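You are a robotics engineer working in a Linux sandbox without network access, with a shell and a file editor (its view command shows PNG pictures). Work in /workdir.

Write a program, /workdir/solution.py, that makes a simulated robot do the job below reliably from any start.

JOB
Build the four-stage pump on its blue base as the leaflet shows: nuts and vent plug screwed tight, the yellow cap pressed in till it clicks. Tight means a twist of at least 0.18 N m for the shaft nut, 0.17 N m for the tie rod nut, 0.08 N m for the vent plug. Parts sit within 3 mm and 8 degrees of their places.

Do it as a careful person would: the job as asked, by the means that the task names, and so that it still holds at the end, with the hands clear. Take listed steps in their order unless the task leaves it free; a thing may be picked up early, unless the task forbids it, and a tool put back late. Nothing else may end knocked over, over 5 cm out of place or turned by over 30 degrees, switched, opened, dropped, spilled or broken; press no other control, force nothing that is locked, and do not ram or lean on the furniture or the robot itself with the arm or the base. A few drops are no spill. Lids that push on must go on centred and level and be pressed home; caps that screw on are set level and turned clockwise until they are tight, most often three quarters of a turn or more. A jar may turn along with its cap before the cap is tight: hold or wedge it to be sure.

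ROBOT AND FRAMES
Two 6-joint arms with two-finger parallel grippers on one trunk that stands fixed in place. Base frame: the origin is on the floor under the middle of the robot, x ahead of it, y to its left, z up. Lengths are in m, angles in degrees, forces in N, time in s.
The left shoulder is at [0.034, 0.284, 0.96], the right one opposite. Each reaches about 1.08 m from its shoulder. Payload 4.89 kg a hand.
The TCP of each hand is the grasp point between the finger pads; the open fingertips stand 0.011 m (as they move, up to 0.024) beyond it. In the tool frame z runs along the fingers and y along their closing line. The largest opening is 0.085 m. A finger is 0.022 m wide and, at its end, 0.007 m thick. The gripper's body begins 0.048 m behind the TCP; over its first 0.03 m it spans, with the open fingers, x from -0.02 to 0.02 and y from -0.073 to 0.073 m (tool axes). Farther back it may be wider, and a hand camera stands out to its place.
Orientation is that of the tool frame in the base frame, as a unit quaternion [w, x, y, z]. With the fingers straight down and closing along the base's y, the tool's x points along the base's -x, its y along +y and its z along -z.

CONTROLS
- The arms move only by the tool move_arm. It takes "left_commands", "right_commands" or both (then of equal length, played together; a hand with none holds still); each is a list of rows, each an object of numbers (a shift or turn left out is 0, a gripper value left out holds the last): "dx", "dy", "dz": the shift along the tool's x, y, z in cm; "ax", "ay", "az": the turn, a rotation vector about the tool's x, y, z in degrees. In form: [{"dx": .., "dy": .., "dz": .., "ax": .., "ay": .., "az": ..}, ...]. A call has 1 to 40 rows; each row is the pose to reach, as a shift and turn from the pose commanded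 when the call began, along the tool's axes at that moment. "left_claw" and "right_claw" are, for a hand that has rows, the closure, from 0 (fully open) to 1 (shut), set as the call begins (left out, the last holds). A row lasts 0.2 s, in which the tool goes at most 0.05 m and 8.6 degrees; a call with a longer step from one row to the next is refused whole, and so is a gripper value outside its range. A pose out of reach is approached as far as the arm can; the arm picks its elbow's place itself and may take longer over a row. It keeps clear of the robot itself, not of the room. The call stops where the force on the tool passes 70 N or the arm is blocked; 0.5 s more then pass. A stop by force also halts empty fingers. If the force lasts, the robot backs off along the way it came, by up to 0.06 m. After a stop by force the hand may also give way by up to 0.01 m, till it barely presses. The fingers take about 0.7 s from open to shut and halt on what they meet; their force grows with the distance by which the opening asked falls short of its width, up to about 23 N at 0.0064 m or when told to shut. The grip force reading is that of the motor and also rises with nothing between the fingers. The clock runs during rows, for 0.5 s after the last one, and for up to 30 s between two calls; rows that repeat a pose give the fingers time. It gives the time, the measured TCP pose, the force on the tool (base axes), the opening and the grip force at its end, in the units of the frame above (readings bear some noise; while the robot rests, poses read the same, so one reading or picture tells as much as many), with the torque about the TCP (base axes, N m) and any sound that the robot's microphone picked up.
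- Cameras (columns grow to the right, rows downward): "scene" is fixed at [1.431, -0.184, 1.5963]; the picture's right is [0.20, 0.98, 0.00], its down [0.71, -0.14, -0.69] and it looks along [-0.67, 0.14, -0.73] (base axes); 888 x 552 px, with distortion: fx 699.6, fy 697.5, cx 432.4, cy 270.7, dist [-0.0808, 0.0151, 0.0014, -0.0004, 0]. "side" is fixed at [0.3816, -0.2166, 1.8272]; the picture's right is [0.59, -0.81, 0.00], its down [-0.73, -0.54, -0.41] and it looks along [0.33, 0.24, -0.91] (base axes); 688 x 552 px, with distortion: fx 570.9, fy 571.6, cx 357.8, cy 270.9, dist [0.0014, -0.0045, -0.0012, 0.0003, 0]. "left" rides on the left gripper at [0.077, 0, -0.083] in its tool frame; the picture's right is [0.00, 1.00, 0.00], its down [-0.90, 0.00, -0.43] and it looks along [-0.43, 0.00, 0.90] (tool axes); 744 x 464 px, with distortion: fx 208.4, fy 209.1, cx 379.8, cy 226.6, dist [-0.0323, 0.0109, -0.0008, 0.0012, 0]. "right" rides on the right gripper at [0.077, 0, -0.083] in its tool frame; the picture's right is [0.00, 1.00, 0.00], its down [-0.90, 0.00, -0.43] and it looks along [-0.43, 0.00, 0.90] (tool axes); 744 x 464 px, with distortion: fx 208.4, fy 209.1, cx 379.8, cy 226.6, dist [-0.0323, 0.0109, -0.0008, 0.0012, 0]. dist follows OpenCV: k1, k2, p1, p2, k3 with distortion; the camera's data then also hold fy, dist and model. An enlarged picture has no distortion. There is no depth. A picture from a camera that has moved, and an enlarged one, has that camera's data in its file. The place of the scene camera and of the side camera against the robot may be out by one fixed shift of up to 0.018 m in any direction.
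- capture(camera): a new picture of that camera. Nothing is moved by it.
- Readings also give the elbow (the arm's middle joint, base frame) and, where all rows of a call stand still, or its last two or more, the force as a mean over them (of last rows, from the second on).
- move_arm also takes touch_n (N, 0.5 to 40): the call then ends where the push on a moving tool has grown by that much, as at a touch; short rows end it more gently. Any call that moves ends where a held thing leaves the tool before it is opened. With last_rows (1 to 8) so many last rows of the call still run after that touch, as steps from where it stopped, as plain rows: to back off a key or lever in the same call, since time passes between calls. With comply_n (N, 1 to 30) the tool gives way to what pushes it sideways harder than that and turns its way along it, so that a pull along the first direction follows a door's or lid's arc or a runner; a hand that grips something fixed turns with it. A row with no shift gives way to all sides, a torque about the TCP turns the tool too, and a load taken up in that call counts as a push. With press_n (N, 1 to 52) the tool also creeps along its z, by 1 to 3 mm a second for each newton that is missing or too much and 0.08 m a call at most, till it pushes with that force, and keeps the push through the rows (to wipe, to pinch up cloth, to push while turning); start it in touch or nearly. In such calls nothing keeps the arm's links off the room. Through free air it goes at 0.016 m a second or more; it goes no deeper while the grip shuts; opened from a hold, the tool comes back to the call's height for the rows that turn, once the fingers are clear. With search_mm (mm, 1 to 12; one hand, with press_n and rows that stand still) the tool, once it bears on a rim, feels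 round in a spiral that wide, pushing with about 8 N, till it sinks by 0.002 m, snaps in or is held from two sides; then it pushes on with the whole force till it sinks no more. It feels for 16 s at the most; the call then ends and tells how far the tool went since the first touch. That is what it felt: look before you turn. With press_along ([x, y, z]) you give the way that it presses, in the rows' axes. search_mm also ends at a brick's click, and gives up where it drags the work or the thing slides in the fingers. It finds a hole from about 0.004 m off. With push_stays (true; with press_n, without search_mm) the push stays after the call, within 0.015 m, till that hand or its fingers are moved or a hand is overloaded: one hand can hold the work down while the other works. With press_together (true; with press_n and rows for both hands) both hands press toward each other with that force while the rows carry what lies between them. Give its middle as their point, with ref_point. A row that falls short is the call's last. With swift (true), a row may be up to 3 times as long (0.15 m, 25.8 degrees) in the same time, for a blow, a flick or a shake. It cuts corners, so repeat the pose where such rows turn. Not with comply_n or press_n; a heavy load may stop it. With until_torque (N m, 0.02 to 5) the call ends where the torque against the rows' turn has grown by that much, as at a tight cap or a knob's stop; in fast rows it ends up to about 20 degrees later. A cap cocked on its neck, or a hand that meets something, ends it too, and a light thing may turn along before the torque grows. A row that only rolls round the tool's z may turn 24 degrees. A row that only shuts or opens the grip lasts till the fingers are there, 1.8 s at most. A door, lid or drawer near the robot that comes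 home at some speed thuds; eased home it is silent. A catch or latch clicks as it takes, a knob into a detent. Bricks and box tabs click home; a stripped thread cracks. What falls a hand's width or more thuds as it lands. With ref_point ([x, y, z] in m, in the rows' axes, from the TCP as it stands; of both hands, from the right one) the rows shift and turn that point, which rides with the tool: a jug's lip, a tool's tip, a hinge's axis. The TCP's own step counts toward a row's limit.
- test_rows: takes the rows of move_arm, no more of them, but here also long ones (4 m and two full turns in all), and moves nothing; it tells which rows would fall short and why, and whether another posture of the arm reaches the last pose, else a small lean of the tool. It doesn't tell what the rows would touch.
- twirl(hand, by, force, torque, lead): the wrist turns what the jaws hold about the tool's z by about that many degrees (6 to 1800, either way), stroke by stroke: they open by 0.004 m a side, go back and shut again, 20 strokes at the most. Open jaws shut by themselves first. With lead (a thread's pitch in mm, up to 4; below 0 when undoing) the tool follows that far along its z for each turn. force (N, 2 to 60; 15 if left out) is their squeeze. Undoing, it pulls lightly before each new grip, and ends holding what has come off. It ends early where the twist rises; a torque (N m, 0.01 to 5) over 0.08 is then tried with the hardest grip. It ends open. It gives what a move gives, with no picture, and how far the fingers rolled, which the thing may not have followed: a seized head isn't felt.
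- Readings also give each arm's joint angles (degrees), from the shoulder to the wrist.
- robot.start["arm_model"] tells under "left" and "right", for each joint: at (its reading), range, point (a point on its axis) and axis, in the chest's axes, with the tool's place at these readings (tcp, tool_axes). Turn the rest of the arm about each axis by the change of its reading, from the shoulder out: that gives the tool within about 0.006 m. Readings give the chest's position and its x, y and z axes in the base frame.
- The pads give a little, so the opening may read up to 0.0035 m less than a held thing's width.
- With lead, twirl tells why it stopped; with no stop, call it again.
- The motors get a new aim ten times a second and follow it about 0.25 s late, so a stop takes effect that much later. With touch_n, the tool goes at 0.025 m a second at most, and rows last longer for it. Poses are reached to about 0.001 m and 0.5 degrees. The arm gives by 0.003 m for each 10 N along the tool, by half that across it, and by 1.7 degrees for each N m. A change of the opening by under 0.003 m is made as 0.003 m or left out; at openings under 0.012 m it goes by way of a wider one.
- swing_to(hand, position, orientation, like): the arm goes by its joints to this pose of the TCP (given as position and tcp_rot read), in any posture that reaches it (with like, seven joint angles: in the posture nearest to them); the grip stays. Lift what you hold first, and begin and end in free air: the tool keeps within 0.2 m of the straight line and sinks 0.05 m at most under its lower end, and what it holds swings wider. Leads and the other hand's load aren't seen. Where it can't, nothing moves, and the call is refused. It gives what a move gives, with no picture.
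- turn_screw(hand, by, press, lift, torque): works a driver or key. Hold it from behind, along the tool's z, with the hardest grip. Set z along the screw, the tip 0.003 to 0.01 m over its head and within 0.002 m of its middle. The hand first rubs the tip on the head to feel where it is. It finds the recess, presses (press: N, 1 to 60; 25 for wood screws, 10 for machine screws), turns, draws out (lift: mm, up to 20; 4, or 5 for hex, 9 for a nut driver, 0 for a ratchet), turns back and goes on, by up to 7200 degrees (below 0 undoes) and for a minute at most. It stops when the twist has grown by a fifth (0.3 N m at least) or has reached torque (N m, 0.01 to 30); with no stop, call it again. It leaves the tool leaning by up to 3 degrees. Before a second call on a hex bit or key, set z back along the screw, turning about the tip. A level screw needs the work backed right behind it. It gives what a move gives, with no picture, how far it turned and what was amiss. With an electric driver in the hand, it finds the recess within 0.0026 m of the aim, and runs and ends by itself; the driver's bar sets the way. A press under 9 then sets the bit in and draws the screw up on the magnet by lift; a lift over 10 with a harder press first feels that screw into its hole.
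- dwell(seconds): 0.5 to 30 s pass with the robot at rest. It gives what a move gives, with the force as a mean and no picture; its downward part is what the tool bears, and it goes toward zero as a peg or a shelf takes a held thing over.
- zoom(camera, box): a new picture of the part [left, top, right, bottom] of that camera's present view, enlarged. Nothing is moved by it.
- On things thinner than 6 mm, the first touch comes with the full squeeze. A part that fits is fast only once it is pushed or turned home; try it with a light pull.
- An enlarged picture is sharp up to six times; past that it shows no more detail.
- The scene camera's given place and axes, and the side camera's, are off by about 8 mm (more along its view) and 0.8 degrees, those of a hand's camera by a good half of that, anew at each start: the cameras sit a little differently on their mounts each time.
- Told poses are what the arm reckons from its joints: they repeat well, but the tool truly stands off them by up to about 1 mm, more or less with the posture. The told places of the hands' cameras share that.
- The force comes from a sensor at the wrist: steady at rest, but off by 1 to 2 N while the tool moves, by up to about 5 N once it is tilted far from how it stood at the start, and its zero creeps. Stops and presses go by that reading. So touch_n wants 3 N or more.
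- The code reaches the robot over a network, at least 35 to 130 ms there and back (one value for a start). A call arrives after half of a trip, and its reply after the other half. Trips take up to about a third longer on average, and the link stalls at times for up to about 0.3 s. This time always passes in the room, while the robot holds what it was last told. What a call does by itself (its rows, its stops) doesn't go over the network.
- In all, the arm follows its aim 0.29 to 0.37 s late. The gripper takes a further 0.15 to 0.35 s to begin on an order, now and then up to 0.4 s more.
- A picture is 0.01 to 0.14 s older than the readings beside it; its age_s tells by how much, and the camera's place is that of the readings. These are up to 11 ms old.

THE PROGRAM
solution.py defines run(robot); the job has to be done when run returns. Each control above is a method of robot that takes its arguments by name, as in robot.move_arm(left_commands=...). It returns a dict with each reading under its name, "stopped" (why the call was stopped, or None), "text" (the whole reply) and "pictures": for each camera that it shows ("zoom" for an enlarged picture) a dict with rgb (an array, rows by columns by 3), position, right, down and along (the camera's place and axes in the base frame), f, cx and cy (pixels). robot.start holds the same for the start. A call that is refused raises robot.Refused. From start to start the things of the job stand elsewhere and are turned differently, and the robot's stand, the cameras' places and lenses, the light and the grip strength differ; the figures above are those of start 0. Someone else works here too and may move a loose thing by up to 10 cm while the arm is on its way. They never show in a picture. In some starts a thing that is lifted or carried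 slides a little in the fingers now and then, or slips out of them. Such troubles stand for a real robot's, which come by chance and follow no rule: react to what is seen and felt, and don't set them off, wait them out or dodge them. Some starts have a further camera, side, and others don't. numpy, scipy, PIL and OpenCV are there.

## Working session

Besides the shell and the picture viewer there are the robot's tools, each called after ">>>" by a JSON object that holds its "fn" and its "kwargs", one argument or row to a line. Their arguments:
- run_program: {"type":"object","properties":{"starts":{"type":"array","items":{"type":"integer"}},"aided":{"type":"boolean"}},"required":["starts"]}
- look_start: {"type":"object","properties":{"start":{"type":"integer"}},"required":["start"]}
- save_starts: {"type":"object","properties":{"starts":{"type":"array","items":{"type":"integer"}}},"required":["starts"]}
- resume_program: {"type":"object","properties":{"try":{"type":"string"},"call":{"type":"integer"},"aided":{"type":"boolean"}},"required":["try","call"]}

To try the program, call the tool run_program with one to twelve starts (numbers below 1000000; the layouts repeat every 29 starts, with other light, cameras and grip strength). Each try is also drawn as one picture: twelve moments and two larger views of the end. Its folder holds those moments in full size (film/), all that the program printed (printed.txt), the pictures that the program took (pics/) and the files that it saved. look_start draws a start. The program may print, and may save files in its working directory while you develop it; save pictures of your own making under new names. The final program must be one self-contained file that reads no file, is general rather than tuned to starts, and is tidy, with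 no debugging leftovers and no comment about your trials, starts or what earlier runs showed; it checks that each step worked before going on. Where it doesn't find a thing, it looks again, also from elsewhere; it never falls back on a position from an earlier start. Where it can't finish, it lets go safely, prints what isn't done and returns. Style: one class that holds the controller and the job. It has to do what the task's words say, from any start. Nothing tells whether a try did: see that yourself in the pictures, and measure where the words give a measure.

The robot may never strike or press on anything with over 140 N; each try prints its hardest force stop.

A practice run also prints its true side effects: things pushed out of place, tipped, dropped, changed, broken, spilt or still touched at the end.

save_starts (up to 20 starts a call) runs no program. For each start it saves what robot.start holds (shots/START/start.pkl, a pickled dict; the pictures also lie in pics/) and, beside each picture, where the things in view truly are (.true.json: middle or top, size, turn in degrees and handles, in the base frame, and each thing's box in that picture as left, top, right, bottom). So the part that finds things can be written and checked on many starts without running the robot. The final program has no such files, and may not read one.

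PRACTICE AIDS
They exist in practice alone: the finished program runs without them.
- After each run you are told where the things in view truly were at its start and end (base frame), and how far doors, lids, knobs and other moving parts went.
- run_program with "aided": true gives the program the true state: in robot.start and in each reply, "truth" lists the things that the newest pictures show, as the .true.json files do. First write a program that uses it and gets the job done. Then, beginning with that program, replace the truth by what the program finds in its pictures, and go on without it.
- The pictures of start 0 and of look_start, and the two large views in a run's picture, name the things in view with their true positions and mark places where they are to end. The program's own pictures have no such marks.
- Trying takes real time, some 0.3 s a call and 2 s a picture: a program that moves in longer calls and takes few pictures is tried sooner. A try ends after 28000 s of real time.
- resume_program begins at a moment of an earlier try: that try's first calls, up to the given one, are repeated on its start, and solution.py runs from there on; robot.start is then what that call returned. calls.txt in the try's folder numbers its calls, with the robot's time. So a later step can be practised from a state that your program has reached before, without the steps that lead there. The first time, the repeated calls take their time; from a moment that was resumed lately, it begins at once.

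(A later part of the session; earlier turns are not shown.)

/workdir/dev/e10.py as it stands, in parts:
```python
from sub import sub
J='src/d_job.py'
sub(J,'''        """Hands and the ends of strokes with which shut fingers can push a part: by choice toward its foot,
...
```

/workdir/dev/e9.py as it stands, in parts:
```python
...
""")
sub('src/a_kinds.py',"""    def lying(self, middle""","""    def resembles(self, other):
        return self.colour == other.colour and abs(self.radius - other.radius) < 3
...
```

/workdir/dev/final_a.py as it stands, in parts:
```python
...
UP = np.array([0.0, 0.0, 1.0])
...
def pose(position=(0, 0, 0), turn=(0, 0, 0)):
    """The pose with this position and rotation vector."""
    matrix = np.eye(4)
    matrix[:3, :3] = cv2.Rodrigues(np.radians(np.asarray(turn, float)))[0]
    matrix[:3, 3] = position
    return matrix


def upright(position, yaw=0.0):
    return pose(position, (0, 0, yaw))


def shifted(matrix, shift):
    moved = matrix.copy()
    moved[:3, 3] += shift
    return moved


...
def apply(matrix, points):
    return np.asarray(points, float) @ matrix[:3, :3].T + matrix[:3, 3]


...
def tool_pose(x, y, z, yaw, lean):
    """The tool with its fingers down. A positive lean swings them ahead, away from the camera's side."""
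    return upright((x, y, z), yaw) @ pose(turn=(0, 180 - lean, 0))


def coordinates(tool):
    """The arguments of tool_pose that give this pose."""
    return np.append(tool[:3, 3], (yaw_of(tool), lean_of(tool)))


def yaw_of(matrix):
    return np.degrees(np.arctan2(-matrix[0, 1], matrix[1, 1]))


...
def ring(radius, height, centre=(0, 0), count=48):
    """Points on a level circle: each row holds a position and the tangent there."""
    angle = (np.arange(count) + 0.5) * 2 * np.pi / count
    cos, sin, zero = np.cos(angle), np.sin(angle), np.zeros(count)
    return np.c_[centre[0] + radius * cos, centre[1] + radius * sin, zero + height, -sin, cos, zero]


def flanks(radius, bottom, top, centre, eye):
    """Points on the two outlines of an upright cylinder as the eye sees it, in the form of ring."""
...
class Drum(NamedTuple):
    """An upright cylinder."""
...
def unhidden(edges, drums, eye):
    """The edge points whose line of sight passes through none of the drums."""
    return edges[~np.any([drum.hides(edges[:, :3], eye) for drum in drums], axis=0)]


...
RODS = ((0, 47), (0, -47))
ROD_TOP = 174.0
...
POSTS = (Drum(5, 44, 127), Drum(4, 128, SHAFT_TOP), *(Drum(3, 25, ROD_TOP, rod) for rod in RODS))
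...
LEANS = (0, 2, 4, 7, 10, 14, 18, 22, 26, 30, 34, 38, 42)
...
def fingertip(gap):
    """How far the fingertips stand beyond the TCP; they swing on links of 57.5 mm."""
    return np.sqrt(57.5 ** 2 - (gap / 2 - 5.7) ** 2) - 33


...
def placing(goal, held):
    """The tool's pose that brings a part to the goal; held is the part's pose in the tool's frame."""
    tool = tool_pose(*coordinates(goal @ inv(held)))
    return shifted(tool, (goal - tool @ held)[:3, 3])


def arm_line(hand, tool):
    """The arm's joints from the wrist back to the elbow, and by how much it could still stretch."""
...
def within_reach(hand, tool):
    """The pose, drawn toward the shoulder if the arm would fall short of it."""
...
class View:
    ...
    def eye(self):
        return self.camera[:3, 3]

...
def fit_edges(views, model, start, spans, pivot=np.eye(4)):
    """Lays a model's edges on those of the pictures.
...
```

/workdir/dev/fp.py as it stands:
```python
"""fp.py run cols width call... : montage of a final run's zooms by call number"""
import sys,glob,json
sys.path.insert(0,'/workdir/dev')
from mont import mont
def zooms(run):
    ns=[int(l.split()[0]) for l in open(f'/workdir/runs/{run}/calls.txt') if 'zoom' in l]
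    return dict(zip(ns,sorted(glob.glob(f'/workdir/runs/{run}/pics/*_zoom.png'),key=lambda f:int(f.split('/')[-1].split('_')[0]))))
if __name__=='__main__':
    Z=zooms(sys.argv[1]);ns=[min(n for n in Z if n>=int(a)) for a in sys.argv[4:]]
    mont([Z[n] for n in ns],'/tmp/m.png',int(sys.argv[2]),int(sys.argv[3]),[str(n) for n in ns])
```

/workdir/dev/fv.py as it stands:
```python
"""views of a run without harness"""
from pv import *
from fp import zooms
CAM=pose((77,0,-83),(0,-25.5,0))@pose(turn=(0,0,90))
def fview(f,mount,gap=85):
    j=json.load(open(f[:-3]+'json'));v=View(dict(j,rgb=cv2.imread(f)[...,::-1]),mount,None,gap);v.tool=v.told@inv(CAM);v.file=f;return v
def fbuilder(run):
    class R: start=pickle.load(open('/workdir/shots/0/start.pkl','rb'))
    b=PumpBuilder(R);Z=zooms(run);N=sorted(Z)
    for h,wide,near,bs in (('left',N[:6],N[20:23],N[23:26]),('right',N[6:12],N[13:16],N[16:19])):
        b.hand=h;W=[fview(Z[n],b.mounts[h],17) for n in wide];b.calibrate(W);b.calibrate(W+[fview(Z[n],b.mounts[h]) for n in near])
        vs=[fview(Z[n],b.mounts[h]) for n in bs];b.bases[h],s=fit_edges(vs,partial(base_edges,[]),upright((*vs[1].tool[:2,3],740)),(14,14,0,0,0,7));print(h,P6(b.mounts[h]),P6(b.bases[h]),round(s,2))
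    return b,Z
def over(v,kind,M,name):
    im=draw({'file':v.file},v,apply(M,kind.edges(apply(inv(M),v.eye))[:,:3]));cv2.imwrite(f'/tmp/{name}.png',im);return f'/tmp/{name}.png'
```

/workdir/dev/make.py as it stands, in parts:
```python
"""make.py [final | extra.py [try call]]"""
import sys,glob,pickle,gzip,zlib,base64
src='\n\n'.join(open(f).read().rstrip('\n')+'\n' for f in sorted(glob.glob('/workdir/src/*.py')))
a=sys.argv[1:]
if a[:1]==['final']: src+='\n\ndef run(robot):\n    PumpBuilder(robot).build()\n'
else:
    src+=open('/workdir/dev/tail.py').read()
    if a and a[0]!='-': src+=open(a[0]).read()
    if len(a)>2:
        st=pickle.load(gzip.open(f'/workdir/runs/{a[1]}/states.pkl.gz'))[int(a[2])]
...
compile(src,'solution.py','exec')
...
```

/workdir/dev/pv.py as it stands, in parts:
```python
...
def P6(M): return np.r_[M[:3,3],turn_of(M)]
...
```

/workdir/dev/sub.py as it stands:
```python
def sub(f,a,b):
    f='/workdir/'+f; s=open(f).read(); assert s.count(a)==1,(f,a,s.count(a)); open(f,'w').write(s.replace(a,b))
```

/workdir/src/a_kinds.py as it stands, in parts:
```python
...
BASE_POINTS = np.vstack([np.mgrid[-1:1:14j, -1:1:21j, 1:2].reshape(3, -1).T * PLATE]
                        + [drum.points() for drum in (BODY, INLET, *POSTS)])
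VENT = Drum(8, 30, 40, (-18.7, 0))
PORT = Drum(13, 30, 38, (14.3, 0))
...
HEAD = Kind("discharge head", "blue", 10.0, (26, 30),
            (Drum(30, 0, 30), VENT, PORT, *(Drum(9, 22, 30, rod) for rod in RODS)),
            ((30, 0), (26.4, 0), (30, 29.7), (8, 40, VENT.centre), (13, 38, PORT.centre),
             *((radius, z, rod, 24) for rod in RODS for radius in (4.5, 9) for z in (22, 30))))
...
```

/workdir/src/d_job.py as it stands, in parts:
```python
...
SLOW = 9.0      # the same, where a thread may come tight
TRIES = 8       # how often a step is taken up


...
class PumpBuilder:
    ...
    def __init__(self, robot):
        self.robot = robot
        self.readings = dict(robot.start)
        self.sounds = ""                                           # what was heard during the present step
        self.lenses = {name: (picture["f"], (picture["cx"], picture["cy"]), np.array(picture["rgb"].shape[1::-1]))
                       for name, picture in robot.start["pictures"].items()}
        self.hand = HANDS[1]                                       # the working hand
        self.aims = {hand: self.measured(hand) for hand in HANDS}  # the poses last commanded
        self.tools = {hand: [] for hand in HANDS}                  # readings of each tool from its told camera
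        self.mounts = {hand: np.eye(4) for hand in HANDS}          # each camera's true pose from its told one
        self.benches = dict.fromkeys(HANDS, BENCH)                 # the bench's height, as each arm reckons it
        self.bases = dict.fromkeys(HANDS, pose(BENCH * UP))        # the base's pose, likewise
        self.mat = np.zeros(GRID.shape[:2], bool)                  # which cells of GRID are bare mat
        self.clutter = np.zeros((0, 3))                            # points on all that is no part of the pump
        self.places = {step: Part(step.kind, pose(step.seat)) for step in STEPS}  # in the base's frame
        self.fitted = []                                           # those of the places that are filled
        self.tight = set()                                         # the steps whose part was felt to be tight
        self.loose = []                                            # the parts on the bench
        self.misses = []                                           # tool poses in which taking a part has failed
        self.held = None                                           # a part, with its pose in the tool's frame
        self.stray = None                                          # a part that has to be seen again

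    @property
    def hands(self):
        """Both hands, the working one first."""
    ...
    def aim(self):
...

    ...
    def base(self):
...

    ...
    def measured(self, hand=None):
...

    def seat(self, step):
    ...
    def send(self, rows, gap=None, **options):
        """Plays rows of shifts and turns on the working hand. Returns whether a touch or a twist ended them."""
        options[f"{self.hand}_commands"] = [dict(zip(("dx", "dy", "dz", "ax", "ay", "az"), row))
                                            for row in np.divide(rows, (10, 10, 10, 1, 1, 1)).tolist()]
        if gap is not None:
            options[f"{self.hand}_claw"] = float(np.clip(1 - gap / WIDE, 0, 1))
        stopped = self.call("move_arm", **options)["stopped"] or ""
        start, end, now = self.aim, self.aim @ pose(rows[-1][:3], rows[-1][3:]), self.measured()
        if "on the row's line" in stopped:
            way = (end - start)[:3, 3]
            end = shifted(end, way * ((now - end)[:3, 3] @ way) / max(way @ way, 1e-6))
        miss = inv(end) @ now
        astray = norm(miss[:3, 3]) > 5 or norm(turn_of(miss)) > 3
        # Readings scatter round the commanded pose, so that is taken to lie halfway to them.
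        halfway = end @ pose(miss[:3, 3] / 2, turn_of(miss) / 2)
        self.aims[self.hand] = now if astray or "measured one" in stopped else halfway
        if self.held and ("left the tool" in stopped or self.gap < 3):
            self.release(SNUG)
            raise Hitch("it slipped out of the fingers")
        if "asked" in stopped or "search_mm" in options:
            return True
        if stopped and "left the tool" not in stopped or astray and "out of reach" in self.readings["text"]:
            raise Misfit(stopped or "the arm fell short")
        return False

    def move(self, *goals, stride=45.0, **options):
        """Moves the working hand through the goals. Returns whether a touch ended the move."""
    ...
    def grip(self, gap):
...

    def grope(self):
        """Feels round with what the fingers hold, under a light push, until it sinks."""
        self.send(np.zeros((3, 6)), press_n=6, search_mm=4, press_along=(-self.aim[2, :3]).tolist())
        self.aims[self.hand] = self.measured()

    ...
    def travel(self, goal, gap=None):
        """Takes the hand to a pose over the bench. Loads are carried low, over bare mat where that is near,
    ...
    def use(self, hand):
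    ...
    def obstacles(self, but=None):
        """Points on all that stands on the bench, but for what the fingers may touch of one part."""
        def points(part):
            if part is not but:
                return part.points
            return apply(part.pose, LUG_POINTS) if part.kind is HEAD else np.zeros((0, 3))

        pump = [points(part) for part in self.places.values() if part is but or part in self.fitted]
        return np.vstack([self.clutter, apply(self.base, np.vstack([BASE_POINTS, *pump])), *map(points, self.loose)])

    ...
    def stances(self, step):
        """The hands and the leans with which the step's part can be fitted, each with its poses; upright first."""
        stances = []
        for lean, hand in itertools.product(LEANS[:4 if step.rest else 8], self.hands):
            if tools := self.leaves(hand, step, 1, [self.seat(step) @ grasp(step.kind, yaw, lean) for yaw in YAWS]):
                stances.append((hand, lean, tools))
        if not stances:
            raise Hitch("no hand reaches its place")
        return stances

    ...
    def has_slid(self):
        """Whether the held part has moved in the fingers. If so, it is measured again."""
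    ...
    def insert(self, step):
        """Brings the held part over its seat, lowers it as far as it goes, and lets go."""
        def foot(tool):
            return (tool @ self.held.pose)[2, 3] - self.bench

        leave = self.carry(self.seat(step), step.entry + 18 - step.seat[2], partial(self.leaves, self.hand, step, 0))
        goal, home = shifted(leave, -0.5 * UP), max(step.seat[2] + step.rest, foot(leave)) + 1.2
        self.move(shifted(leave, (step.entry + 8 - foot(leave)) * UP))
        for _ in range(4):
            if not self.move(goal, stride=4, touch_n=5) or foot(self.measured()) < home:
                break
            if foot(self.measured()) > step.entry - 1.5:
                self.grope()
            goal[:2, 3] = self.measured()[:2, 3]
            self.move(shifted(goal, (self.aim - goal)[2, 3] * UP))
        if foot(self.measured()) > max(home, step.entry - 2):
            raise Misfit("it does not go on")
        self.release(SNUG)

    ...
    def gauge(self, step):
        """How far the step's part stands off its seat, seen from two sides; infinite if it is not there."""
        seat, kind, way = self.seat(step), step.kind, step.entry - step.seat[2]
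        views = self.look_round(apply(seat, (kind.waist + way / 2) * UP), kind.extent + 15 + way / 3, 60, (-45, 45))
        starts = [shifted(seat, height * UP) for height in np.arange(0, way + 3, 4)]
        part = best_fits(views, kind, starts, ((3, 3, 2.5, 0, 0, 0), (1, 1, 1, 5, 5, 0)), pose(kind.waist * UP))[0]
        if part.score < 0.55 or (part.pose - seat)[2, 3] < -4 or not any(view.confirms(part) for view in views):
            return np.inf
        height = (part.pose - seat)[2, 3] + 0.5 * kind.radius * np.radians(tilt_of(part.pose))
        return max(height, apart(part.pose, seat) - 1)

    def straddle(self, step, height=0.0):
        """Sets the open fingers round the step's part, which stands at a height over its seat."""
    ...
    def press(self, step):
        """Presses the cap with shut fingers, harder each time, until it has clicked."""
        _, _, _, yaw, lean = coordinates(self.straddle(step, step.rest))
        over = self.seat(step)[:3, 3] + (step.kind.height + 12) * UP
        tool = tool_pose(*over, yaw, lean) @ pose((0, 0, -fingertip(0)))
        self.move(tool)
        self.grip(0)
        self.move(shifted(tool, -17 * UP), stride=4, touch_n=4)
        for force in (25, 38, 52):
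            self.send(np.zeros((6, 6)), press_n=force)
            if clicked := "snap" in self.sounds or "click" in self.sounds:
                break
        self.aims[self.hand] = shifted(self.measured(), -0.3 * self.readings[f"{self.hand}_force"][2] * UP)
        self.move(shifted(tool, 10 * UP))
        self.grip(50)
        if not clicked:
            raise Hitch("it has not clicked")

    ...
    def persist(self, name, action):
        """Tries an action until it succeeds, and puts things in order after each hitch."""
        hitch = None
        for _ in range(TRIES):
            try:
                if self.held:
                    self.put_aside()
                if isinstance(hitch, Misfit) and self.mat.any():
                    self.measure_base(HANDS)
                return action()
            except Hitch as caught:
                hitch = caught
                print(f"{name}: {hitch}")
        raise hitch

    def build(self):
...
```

View /tmp/m.png

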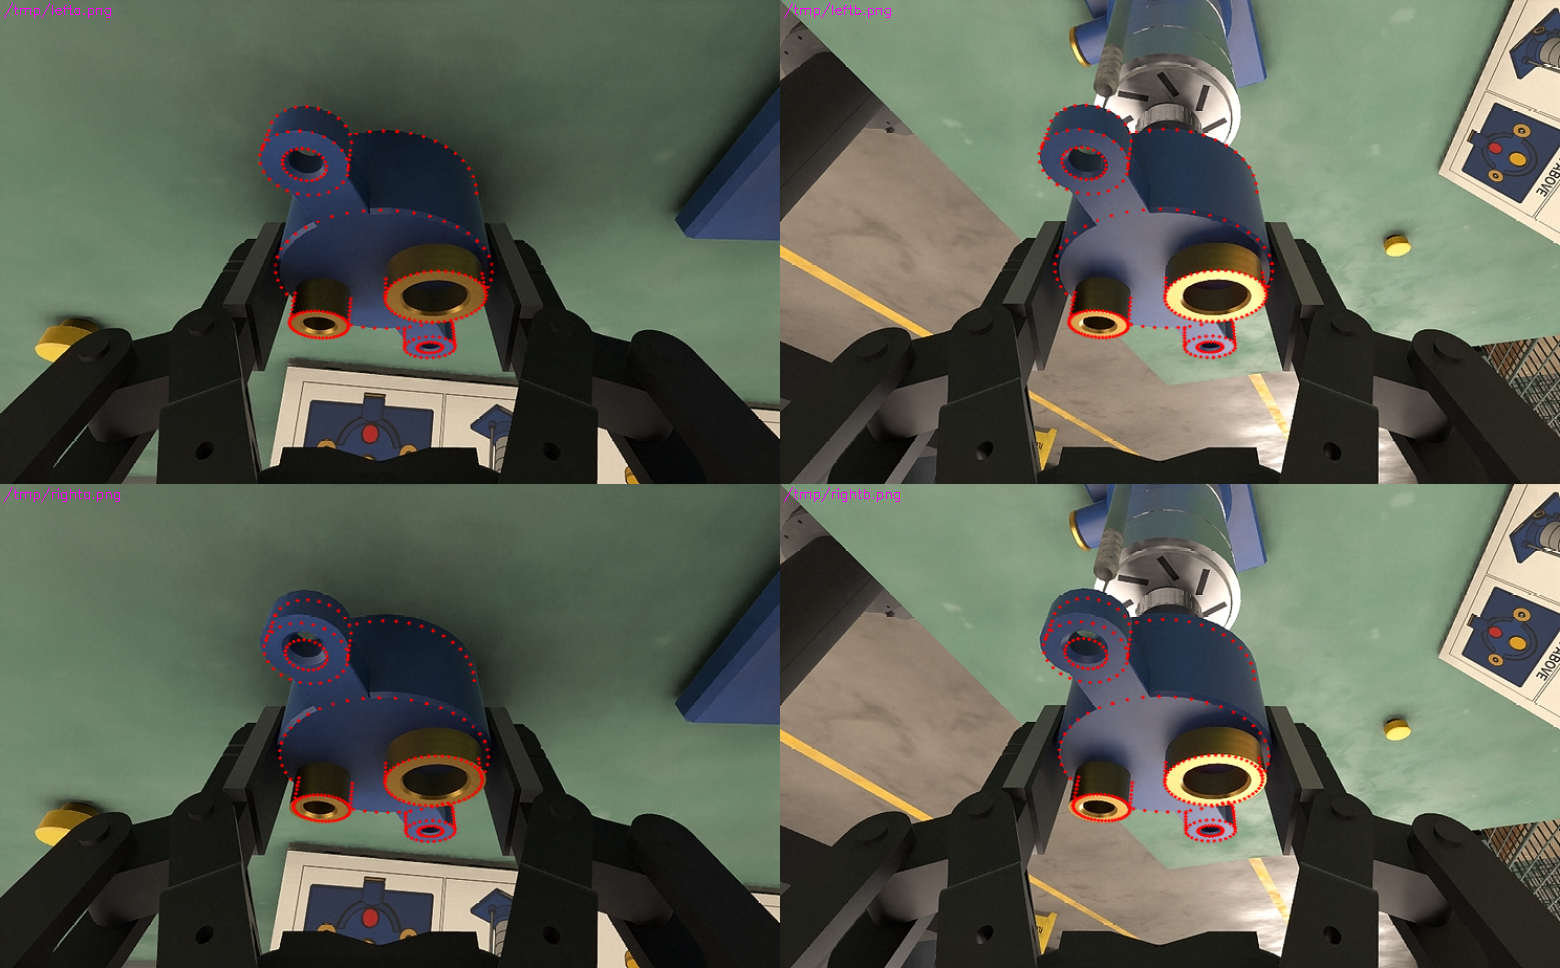

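```bash
cd /workdir/dev && cat > t11.py <<'EOF'
from fv import *
b,Z=fbuilder('035_start40');ims=[]
def model(eye):
    e=np.vstack([ring(2.2,ROD_TOP,RODS[0],24),flanks(*POSTS[2],eye),ring(30,126),flanks(30,40,126,(0,0),eye)])
    return unhidden(e,[Drum(30,38,126)],eye)
for n in (411,423,402,426,428):
    w=fview(Z[n],b.mounts['left'],60);f,s=fit_edges([w],model,b.bases['left'],(3,3,0,0,0,0));print(n,P6(f),s,arm_line('left',w.tool)[1])
for n in sorted(Z):
    if 494<n<600: print(n,coordinates(fview(Z[n],np.eye(4)).tool).round().tolist(),end=' ')
EOF
python3 t11.py | tr -d ',' | sed 's/\.0//g'; echo; cd ..; for r in runs/0{15,17,21}_*; do awk -v r=$r '/^STEP/{s=$2;n=0} / insert .*touch_n=5.*stopped/{n++; if(n==1){match($0,/stopped in row [0-9]+/); row=substr($0,RSTART+15,RLENGTH-15); if(row+0<=5 && s<14 && s!=12) print substr(r,6),s,"row",row,$7,$8,$9,$10,$11,$12,$13,$14}}' $r/log.txt; done; grep -H -A14 "^STEP 13" runs/0{15,17,21}_*/log.txt | grep -E " insert .*touch" | awk '{print $12}' | tr -d ']' | tr '\n' ' '
```

```text
left [ 1.72 -0.32 -4.19 -0.    0.4  -0.38] [884.98 149.49 740.     0.     0.     05] 0.89
right [-1.62  1.64 -6.1   0.41 -0.   -0.36] [774.42  97.59 740.     0.     0.    -4.61] 0.12
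411 [884.73 149.2  740.     0.     0.     05] 0.6854838709677419 18.78808199061973
423 [885.52 149.86 740.     0.     0.     05] 0.6666666666666666 26.325593203422955
402 [884.78 149.84 740.     0.     0.     05] 0.7307692307692307 30.382747463052056
426 [884.88 149.24 740.     0.     0.     05] 0.6951219512195121 11.137382905745426
428 [884.71 148.81 740.     0.     0.     05] 0.4269005847953216 16.194374750064753
496 [914 141 917 99 -0] 499 [918 125 906 1 3] 501 [907 131 882 -100 2] 503 [862 181 919 -100 0] 505 [847 183 895 -0 -2] 507 [853 182 945 100 -0] 509 [850 151 919 100 -0] 511 [842 149 850 -0 -2] 513 [846 149 908 -100 0] 515 [854 161 954 -100 -0] 517 [855 160 954 0 -0] 519 [854 162 954 100 -0] 521 [894 122 954 100 -0] 523 [895 121 954 -0 0] 525 [893 120 955 -100 0] 527 [872 125 955 -100 0] 529 [873 124 954 -0 -0] 531 [873 126 955 100 -0] 533 [840 179 955 100 0] 535 [840 178 954 0 0] 537 [839 178 955 -100 0] 539 [888 178 954 -100 0] 541 [890 178 955 -0 -0] 543 [889 179 955 100 -0] 545 [887 103 954 100 -0] 547 [888 102 955 -0 0] 549 [887 102 955 -100 0] 552 [929 247 1011 -0 5] 555 [920 164 940 -101 -0] 558 [926 166 889 -1 1] 560 [886 149 951 -0 0] 562 [886 150 951 70 -0] 565 [796 149 1010 0 -0] 567 [796 269 1010 0 -0] 569 [795 29 1011 -0 -0] 572 [909 179 951 -70 0] 574 [910 179 951 -0 -0] 576 [910 180 951 70 -0] 578 [909 179 954 45 -0] 580 [909 178 954 -45 -0] 583 [883 148 1011 -0 0] 586 [919 168 942 -101 -1] 588 [913 170 926 0 -1] 590 [924 169 897 100 -0] 592 [934 252 945 100 -0] 594 [946 249 898 -0 -0] 596 [957 249 826 -100 0] 598 [936 240 921 -100 0] 
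18.0 21.9 22.4 17.8 -0.0 3.8 3.7 -0.3 4.3 4.1 3.8 -0.3 0.0 13.9 0.0 4.2 22.3 18.4 4.0 0.3 
```

```bash
cd /workdir/dev && cat > e11.py <<'EOF'
from sub import sub
J='src/d_job.py'
sub('src/a_kinds.py',"VENT = Drum(8,","CROWN_POINTS = Drum(58, 150, 195).points()  # where a lost part may hang\nVENT = Drum(8,")
sub(J,'''        self.stray = None                                          # a part that has to be seen again
''','''        self.stray = None                                          # a part that has to be seen again
        self.hitch = None                                          # the last hitch in the present step
        self.knocks = 0                                            # how often the force has stopped the arm
''')
sub(J,'''        start, end, now = self.aim, self.aim @''','''        self.knocks += "passed its limit" in stopped
        start, end, now = self.aim, self.aim @''')
sub(J,'''        """Points on all that stands on the bench, but for what the fingers may touch of one part."""''',
'''        """Points on all that stands on the bench, but for what the fingers may touch of one part.
        After a hitch, the empty hand gives the top of the pump a wide berth."""''')
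sub(J,'''        return np.vstack([self.clutter, apply(self.base, np.vstack([BASE_POINTS''','''        if self.hitch and not (self.held or but):
            pump.append(CROWN_POINTS)
        return np.vstack([self.clutter, apply(self.base, np.vstack([BASE_POINTS''')
sub(J,'''        hitch = None
        for _ in range(TRIES):''','''        self.hitch = None
        for _ in range(TRIES):''')
sub(J,'''isinstance(hitch, Misfit) and''','''isinstance(self.hitch, Misfit) and''')
sub(J,'''            except Hitch as caught:
                hitch = caught
                print(f"{name}: {hitch}")
        raise hitch
''','''            except Hitch as hitch:
                self.hitch = hitch
                print(f"{name}: {hitch}")
                if self.knocks >= KNOCKS:
                    break
        raise self.hitch
''')
sub(J,'''TRIES = 8       # how often a step is taken up
''','''TRIES = 10      # how often a step is taken up
KNOCKS = 3      # after so many stops by force, nothing is tried again
''')
sub(J,'''each with its poses; upright first."""
        stances = []
        for lean, hand in itertools.product(LEANS[:4 if step.rest else 8], self.hands):
''','''each with its poses; upright first.
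        Only the stages' parts may lean much more than they have to."""
        stances = []
        for lean, hand in itertools.product(LEANS[:8], self.hands):
            if stances and lean > 7 and (step.rest or step.kind is HEAD):
                break
''')
sub(J,'''        if foot(self.measured()) > max(home, step.entry - 2):
''','''        if step.kind is HEAD and foot(self.measured()) > home and self.has_slid():
            # Tipped by a lug that has missed its rod, it jams on the other rod unless it is levelled as it rises.
            over = shifted(self.seat(step), (step.entry + 3 - step.seat[2]) * UP)
            self.move(placing(over, self.held.pose), stride=4, touch_n=25)
        if foot(self.measured()) > max(home, step.entry - 2):
''')
sub(J,'''        starts = [shifted(seat, height * UP) for height in np.arange(0, way + 3, 4)]
''','''        starts = [seat @ pose(height * UP, (tilt, 0, 0)) for height in np.arange(0, way + 3, 4)
                  for tilt in ((0, -8, 8) if kind is HEAD else [0])]
''')
sub(J,'''        _, _, _, yaw, lean = coordinates(self.straddle(step, step.rest))
        over = self.seat(step)[:3, 3] + (step.kind.height + 12) * UP
        tool = tool_pose(*over, yaw, lean) @ pose((0, 0, -fingertip(0)))
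        self.move(tool)
        self.grip(0)
        self.move(shifted(tool, -17 * UP), stride=4, touch_n=4)
        for force in (25, 38, 52):
            self.send(np.zeros((6, 6)), press_n=force)
''','''        hand, lean, tools = self.stances(step)[0]
        self.use(hand)
        over = self.seat(step)[:3, 3] + (step.kind.height + 9) * UP
        tool = tool_pose(*over, yaw_of(tools[0]), lean) @ pose((-min(1.5 * lean, 10), 0, -fingertip(0)))
        self.travel(tool)
        self.grip(0)
        self.move(shifted(tool, -14 * UP), stride=4, touch_n=4)
        for force in (25, 38, 52):
            self.push_down(force)
''')
sub(J,'''        self.move(shifted(tool, 10 * UP))
        self.grip(50)
''','''        self.move(tool, within_reach(hand, shifted(tool, 13 * UP)))
        self.grip(50)
''')
sub(J,'''    def grope(self):
        """Feels round with what the fingers hold, under a light push, until it sinks."""
        self.send(np.zeros((3, 6)), press_n=6, search_mm=4, press_along=(-self.aim[2, :3]).tolist())
''','''    def push_down(self, force, **options):
        self.send(np.zeros((6, 6)), press_n=force, press_along=(-self.aim[2, :3]).tolist(), **options)

    def grope(self):
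        """Feels round with what the fingers hold, under a light push, until it sinks."""
        self.push_down(6, search_mm=4)
''')
EOF
python3 e11.py && cd .. && cat > dev/x11.py <<'EOF'
class Job(Dev):
    """the head's first insertion is turned about one rod, so that the other lug misses"""
    done=False
    def insert(self,step):
        if step.kind is not HEAD or self.done: return super().insert(step)
        self.done=True;old=self.places[step].pose;rod=47*(1 if self.base[1,3]>75 else -1)
        self.places[step].pose=upright((0,rod,0),2.6)@pose((0,-rod,0))@old
        carry=self.carry
        def once(*a):
            r=carry(*a);self.places[step].pose=old;return r
        self.carry=once
        try: super().insert(step)
        finally: self.places[step].pose=old;del self.carry
EOF
python3 dev/make.py dev/x11.py
```

```text
(no output)
```

>>> {"fn": "run_program", "kwargs": {
  "starts": [25,40]
}}

```text
start 25: the program ran to its end; ended at 663 s after 303 calls; force stops 0; side effects: none; picture: runs/036_start25/film.png
truly, at the start (base frame, m): stage impeller middle [0.72, 0.219, 0.745], turned 9.0 degrees; stage sleeve middle [0.851, 0.216, 0.745], turned -125.0 degrees; stage chamber middle [0.823, -0.151, 0.752], turned -118.0 degrees; stage impeller middle [0.915, 0.15, 0.745], turned -151.0 degrees; stage sleeve middle [0.799, 0.019, 0.745], turned 35.0 degrees; stage chamber middle [0.708, -0.369, 0.752], turned -81.0 degrees; stage impeller middle [0.729, 0.086, 0.745], turned -150.0 degrees; stage sleeve middle [0.803, 0.336, 0.745], turned -156.0 degrees; stage chamber middle [0.955, -0.316, 0.752], turned -126.0 degrees; stage impeller middle [0.82, 0.159, 0.745], turned -6.0 degrees; stage sleeve middle [0.81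, 0.263, 0.745], turned -151.0 degrees; stage chamber middle [0.768, -0.271, 0.752], turned -127.0 degrees; discharge head middle [0.704, -0.146, 0.76], turned -126.0 degrees; shaft nut middle [0.726, 0.381, 0.747], turned -36.0 degrees; tie rod nut middle [0.745, 0.025, 0.747], turned 171.0 degrees; tie rod nut middle [0.794, 0.067, 0.747], turned 122.0 degrees
truly, at the end (base frame, m): stage impeller middle [0.885, 0.0, 0.787], turned -47.0 degrees; stage sleeve middle [0.885, 0.0, 0.798], turned 178.0 degrees; stage chamber middle [0.885, 0.0, 0.79], turned -158.0 degrees; stage impeller middle [0.885, 0.0, 0.809], turned 149.0 degrees; stage sleeve middle [0.885, 0.0, 0.842], turned 94.0 degrees; stage chamber middle [0.885, -0.001, 0.812], turned -27.0 degrees; stage impeller middle [0.885, 0.0, 0.831], turned -91.0 degrees; stage sleeve middle [0.884, 0.0, 0.864], turned 142.0 degrees; stage chamber middle [0.886, 0.0, 0.856], turned -66.0 degrees; stage impeller middle [0.885, 0.0, 0.853], turned 32.0 degrees; stage sleeve middle [0.885, 0.0, 0.82], turned 154.0 degrees; stage chamber middle [0.885, -0.001, 0.834], turned -57.0 degrees; discharge head middle [0.836, 0.155, 0.76], turned -40.0 degrees; shaft nut middle [0.885, 0.0, 0.877], turned -82.0 degrees; tie rod nut middle [0.745, 0.025, 0.747], turned 171.0 degrees; tie rod nut middle [0.794, 0.067, 0.747], turned 122.0 degrees
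discharge head: it does not go on
Traceback (most recent call last):
  File "solution.py", line 1738, in run
    d.build()
    ~~~~~~~^^
  File "solution.py", line 1642, in build
    self.persist(step.kind.name, partial(self.fit, step))
    ~~~~~~~~~~~~^^^^^^^^^^^^^^^^^^^^^^^^^^^^^^^^^^^^^^^^^
  File "solution.py", line 1724, in persist
    return super().persist(name, action)
           ~~~~~~~~~~~~~~~^^^^^^^^^^^^^^
  File "solution.py", line 1630, in persist
    return action()
  File "solution.py", line 1694, in fit
    self.keep(); log(f'STEP {len(self.fitted)} {step.kind.name} at call {self.n}')
    ~~~~~~~~~^^
  File "solution.py", line 1685, in keep
    STATES[self.n] = pickle.dumps({k: enc(v) for k, v in st.items()})
                     ~~~~~~~~~~~~^^^^^^^^^^^^^^^^^^^^^^^^^^^^^^^^^^^^
_pickle.PicklingError: Can't pickle <class '<run_path>.Misfit'>: import of module '<run_path>' failed
fitted 13 calls 303 t 662.3 cpu 38

start 40: the program ran to its end; ended at 225 s after 96 calls; force stops 0; side effects: none; picture: runs/036_start40/film.png
truly, at the start (base frame, m): stage impeller middle [0.852, 0.503, 0.745], turned 159.0 degrees; stage sleeve middle [0.954, 0.284, 0.745], turned 8.0 degrees; stage chamber middle [0.786, -0.031, 0.752], turned 97.0 degrees; stage impeller middle [0.773, 0.16, 0.745], turned 62.0 degrees; stage sleeve middle [0.891, 0.378, 0.745], turned 28.0 degrees; stage chamber middle [0.867, -0.281, 0.752], turned 154.0 degrees; stage impeller middle [0.755, 0.318, 0.745], turned 36.0 degrees; stage sleeve middle [0.945, 0.334, 0.745], turned 128.0 degrees; stage chamber middle [0.721, -0.295, 0.752], turned 160.0 degrees; stage impeller middle [0.792, 0.391, 0.745], turned 92.0 degrees; stage sleeve middle [0.825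, 0.318, 0.745], turned 38.0 degrees; stage chamber middle [0.808, -0.131, 0.752], turned 78.0 degrees; discharge head middle [0.93, -0.018, 0.76], turned 21.0 degrees; shaft nut middle [0.759, 0.535, 0.747], turned -102.0 degrees; tie rod nut middle [0.795, 0.229, 0.747], turned 85.0 degrees; tie rod nut middle [0.772, 0.043, 0.747], turned 11.0 degrees
truly, at the end (base frame, m): stage impeller middle [0.852, 0.503, 0.745], turned 159.0 degrees; stage sleeve middle [0.885, 0.15, 0.798], turned 53.0 degrees; stage chamber middle [0.787, -0.035, 0.752], turned 95.0 degrees; stage impeller middle [0.885, 0.15, 0.787], turned 17.0 degrees; stage sleeve middle [0.891, 0.378, 0.745], turned 28.0 degrees; stage chamber middle [0.867, -0.281, 0.752], turned 154.0 degrees; stage impeller middle [0.755, 0.318, 0.745], turned 36.0 degrees; stage sleeve middle [0.945, 0.334, 0.745], turned 128.0 degrees; stage chamber middle [0.721, -0.295, 0.752], turned 160.0 degrees; stage impeller middle [0.792, 0.391, 0.745], turned 92.0 degrees; stage sleeve middle [0.825, 0.318, 0.745], turned 38.0 degrees; stage chamber middle [0.808, -0.131, 0.752], turned 78.0 degrees; discharge head middle [0.93, -0.018, 0.76], turned 21.0 degrees; shaft nut middle [0.759, 0.535, 0.747], turned -102.0 degrees; tie rod nut middle [0.795, 0.229, 0.747], turned 85.0 degrees; tie rod nut middle [0.772, 0.043, 0.747], turned 11.0 degrees
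chamber: it slipped out of the fingers
Traceback (most recent call last):
  File "solution.py", line 1738, in run
    d.build()
    ~~~~~~~^^
  File "solution.py", line 1642, in build
    self.persist(step.kind.name, partial(self.fit, step))
    ~~~~~~~~~~~~^^^^^^^^^^^^^^^^^^^^^^^^^^^^^^^^^^^^^^^^^
  File "solution.py", line 1724, in persist
    return super().persist(name, action)
           ~~~~~~~~~~~~~~~^^^^^^^^^^^^^^
  File "solution.py", line 1630, in persist
    return action()
  File "solution.py", line 1694, in fit
    self.keep(); log(f'STEP {len(self.fitted)} {step.kind.name} at call {self.n}')
    ~~~~~~~~~^^
  File "solution.py", line 1685, in keep
    STATES[self.n] = pickle.dumps({k: enc(v) for k, v in st.items()})
                     ~~~~~~~~~~~~^^^^^^^^^^^^^^^^^^^^^^^^^^^^^^^^^^^^
_pickle.PicklingError: Can't pickle <class '<run_path>.Hitch'>: import of module '<run_path>' failed
fitted 2 calls 96 t 225.1 cpu 28
```

```bash
cd /workdir && cat dev/tail.py && cat dev/x11.py && cat dev/make.py
```

```text
# ---------------------------------------------------------------- development harness
import pickle, time, traceback, sys, os
np.set_printoptions(precision=2, suppress=True, linewidth=200)
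LOG = []; T0 = time.time()
def log(*a):
    with open('log.txt', 'a') as f: print(*a, f'@{time.time()-T0:.0f}' if a[0].startswith('  ') else '', file=f)
def P6(M): return np.r_[M[:3, 3], turn_of(M)]
class Dev(PumpBuilder):
    n = 0; npic = 0
    def call(self, control, **k):
        o = super().call(control, **k); self.n += 1; h = self.hand
        who = [f.name for f in traceback.extract_stack()[:-1] if f.name not in ('move', 'call', 'look', 'travel', 'grip', 'wrapper', 'send', 'hover', 'look_round', 'roll')][-1]
        extra = [l[:150] for l in o['text'].split('\n') if not l.startswith(('left_', 'right_', 'chest', 't:', 'right joints', 'left joints'))]
        if control == 'zoom':
            pic = dict(o['pictures']['zoom']); self.npic += 1
            cv2.imwrite(f'v{self.n:03d}.jpg', pic.pop('rgb')[..., ::-1], [cv2.IMWRITE_JPEG_QUALITY, 95, cv2.IMWRITE_JPEG_SAMPLING_FACTOR, cv2.IMWRITE_JPEG_SAMPLING_FACTOR_444]) if SAVE else pic.pop('rgb')
            LOG.append(dict(pic, n=self.n, k=self.npic, who=who, hand=h, tool=self.measured(), mount=self.mounts[h].copy(), bench=self.bench, step=len(self.fitted), base=self.bases.get(h), gap=self.gap,
                            held=self.held and (self.held.kind.name, self.held.pose.copy()), truth=o.get('truth')))
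            log(f'  {self.n} {who} zoom')
        else:
            opts = ' '.join(f'{a.split("_")[-1] if "claw" in a else a}={round(b, 2) if isinstance(b, float) else b}' for a, b in k.items() if not a.endswith(('commands', 'along')))
            log(f"  {self.n} t{o['t']} {who} {h[0]} {len(k.get(h + '_commands', []))} {opts} {coordinates(self.measured()).round(1).tolist()} F{o[h + '_force']} T{o[h + '_wrist_torque'][2]} gap {self.gap:.1f}", *extra)
        return o
    def keep(self):
        st = {k: v for k, v in self.__dict__.items() if k not in ('robot', 'readings')}
        st.update(places=list(self.places.values()), fitted=len(self.fitted), tight={STEPS.index(k) for k in self.tight})
        def enc(v):
            if isinstance(v, Part): return ('Part', dict(v.__dict__, kind=v.kind.name))
            if isinstance(v, list): return [enc(x) for x in v]
            return v
        STATES[self.n] = pickle.dumps({k: enc(v) for k, v in st.items()})
    def load(self, raw):
        def dec(v):
            if isinstance(v, tuple) and v[0] == 'Part': return Part(**dict(v[1], kind=next(k for k in KINDS if k.name == v[1]['kind'])))
            if isinstance(v, list): return [dec(x) for x in v]
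            return v
        self.__dict__.update({k: dec(v) for k, v in pickle.loads(raw).items()})
        self.resumed = self.fitted; self.fitted = self.places[:self.fitted]; self.places = dict(zip(STEPS, self.places)); self.tight = {STEPS[k] for k in self.tight}
    def fit(self, step):
        self.keep(); log(f'STEP {len(self.fitted)} {step.kind.name} at call {self.n}')
        try: return super().fit(step)
        except Hitch as e:
            log('HITCH', len(self.fitted), step.kind.name, 'call', self.n, type(e).__name__, e)
            self.lost = getattr(self, 'lost', 0) + ('none is' in str(e))
            if self.lost > 1: raise SystemError('lost')
            raise
    def pick(self, plan):
        log('PLAN', plan.hand, plan.part.kind.name, P6(plan.part.pose), f'{plan.part.score:.2f}', 'take', coordinates(plan.take)[3:], 'goal', plan.goal is not None and P6(plan.goal))
        return super().pick(plan)
    def nudge(self, part):
        n = self.n; r = super().nudge(part); log('NUDGE', part.kind.name, 'calls', n, self.n, part.middle, coordinates(self.aim)); return r
    def has_slid(self):
        old = self.held.pose.copy(); r = super().has_slid()
        if r: log('SLID', self.held.kind.name, 'call', self.n, (self.held.pose - old)[:3, 3], turn_of(self.held.pose @ inv(old)), f'{self.held.score:.2f}')
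        return r
    def glance(self, step, rest):
        r = super().glance(step, rest)
        if not r: log('GLANCE failed', step.kind.name, 'call', self.n)
        return r
    def gauge(self, step):
        r = super().gauge(step); log('GAUGE', step.kind.name, 'call', self.n, round(r, 2)); return r
    def examine(self, kind, point, level):
        r = super().examine(kind, point, level); LOG[-1].update(kind=kind.name, P=point, level=level); p = self.loose[-1] if self.loose else None
        log('EXAMINE', kind.name, 'call', self.n, point, level, r, *((p.pose[:3, 3], f'tilt {tilt_of(p.pose):.0f} score {p.score:.2f} level {p.level:.1f}') if r else ())); return r
    def move_base(self, base, hands):
        log('BASE', 'call', self.n, self.hand, P6(base)); super().move_base(base, hands)
    def persist(self, name, action):
        step = getattr(action, 'args', [None])[0]
        if name == 'survey' and RESUME or step and STEPS.index(step) < self.resumed and (action.func.__name__ == 'fit' or self.resumed > 15): return
        return super().persist(name, action)
    resumed = 0
    def survey(self):
        super().survey()
        for h in HANDS: log('CAL', h, P6(self.mounts[h]), f'bench {self.benches[h]:.2f}')
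        log('LOOSE', {k.name: (sum(p.kind is k and p.sure for p in self.loose), sum(p.kind is k and not p.sure for p in self.loose)) for k in KINDS}, round(min(p.score for p in self.loose if p.sure), 2))
STATES = {}
SAVE = True
RESUME = None
def run(robot):
    d = Job(robot)
    try:
        if RESUME:
            import zlib, base64; d.load(zlib.decompress(base64.b64decode(RESUME)))
        d.build()
    except SystemError as e: print('harness stop', e)
    except Exception:
        traceback.print_exc(file=sys.stdout); log(traceback.format_exc())
    finally:
        import gzip
        pickle.dump(LOG, open('views.pkl', 'wb')); pickle.dump(STATES, gzip.open('states.pkl.gz', 'wb'))
        print('fitted', len(d.fitted), 'calls', d.n, 't', d.readings['t'], 'cpu', round(time.process_time()))
Job = Dev
class Job(Dev):
    """the head's first insertion is turned about one rod, so that the other lug misses"""
    done=False
    def insert(self,step):
        if step.kind is not HEAD or self.done: return super().insert(step)
        self.done=True;old=self.places[step].pose;rod=47*(1 if self.base[1,3]>75 else -1)
        self.places[step].pose=upright((0,rod,0),2.6)@pose((0,-rod,0))@old
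        carry=self.carry
        def once(*a):
            r=carry(*a);self.places[step].pose=old;return r
        self.carry=once
        try: super().insert(step)
        finally: self.places[step].pose=old;del self.carry
"""make.py [final | extra.py [try call]]"""
import sys,glob,pickle,gzip,zlib,base64
src='\n\n'.join(open(f).read().rstrip('\n')+'\n' for f in sorted(glob.glob('/workdir/src/*.py')))
a=sys.argv[1:]
if a[:1]==['final']: src+='\n\ndef run(robot):\n    PumpBuilder(robot).build()\n'
else:
    src+=open('/workdir/dev/tail.py').read()
    if a and a[0]!='-': src+=open(a[0]).read()
    if len(a)>2:
        st=pickle.load(gzip.open(f'/workdir/runs/{a[1]}/states.pkl.gz'))[int(a[2])]
        src+=f'RESUME={base64.b64encode(zlib.compress(st))!r}\n'
compile(src,'solution.py','exec')
open('/workdir/solution.py','w').write(src)
```

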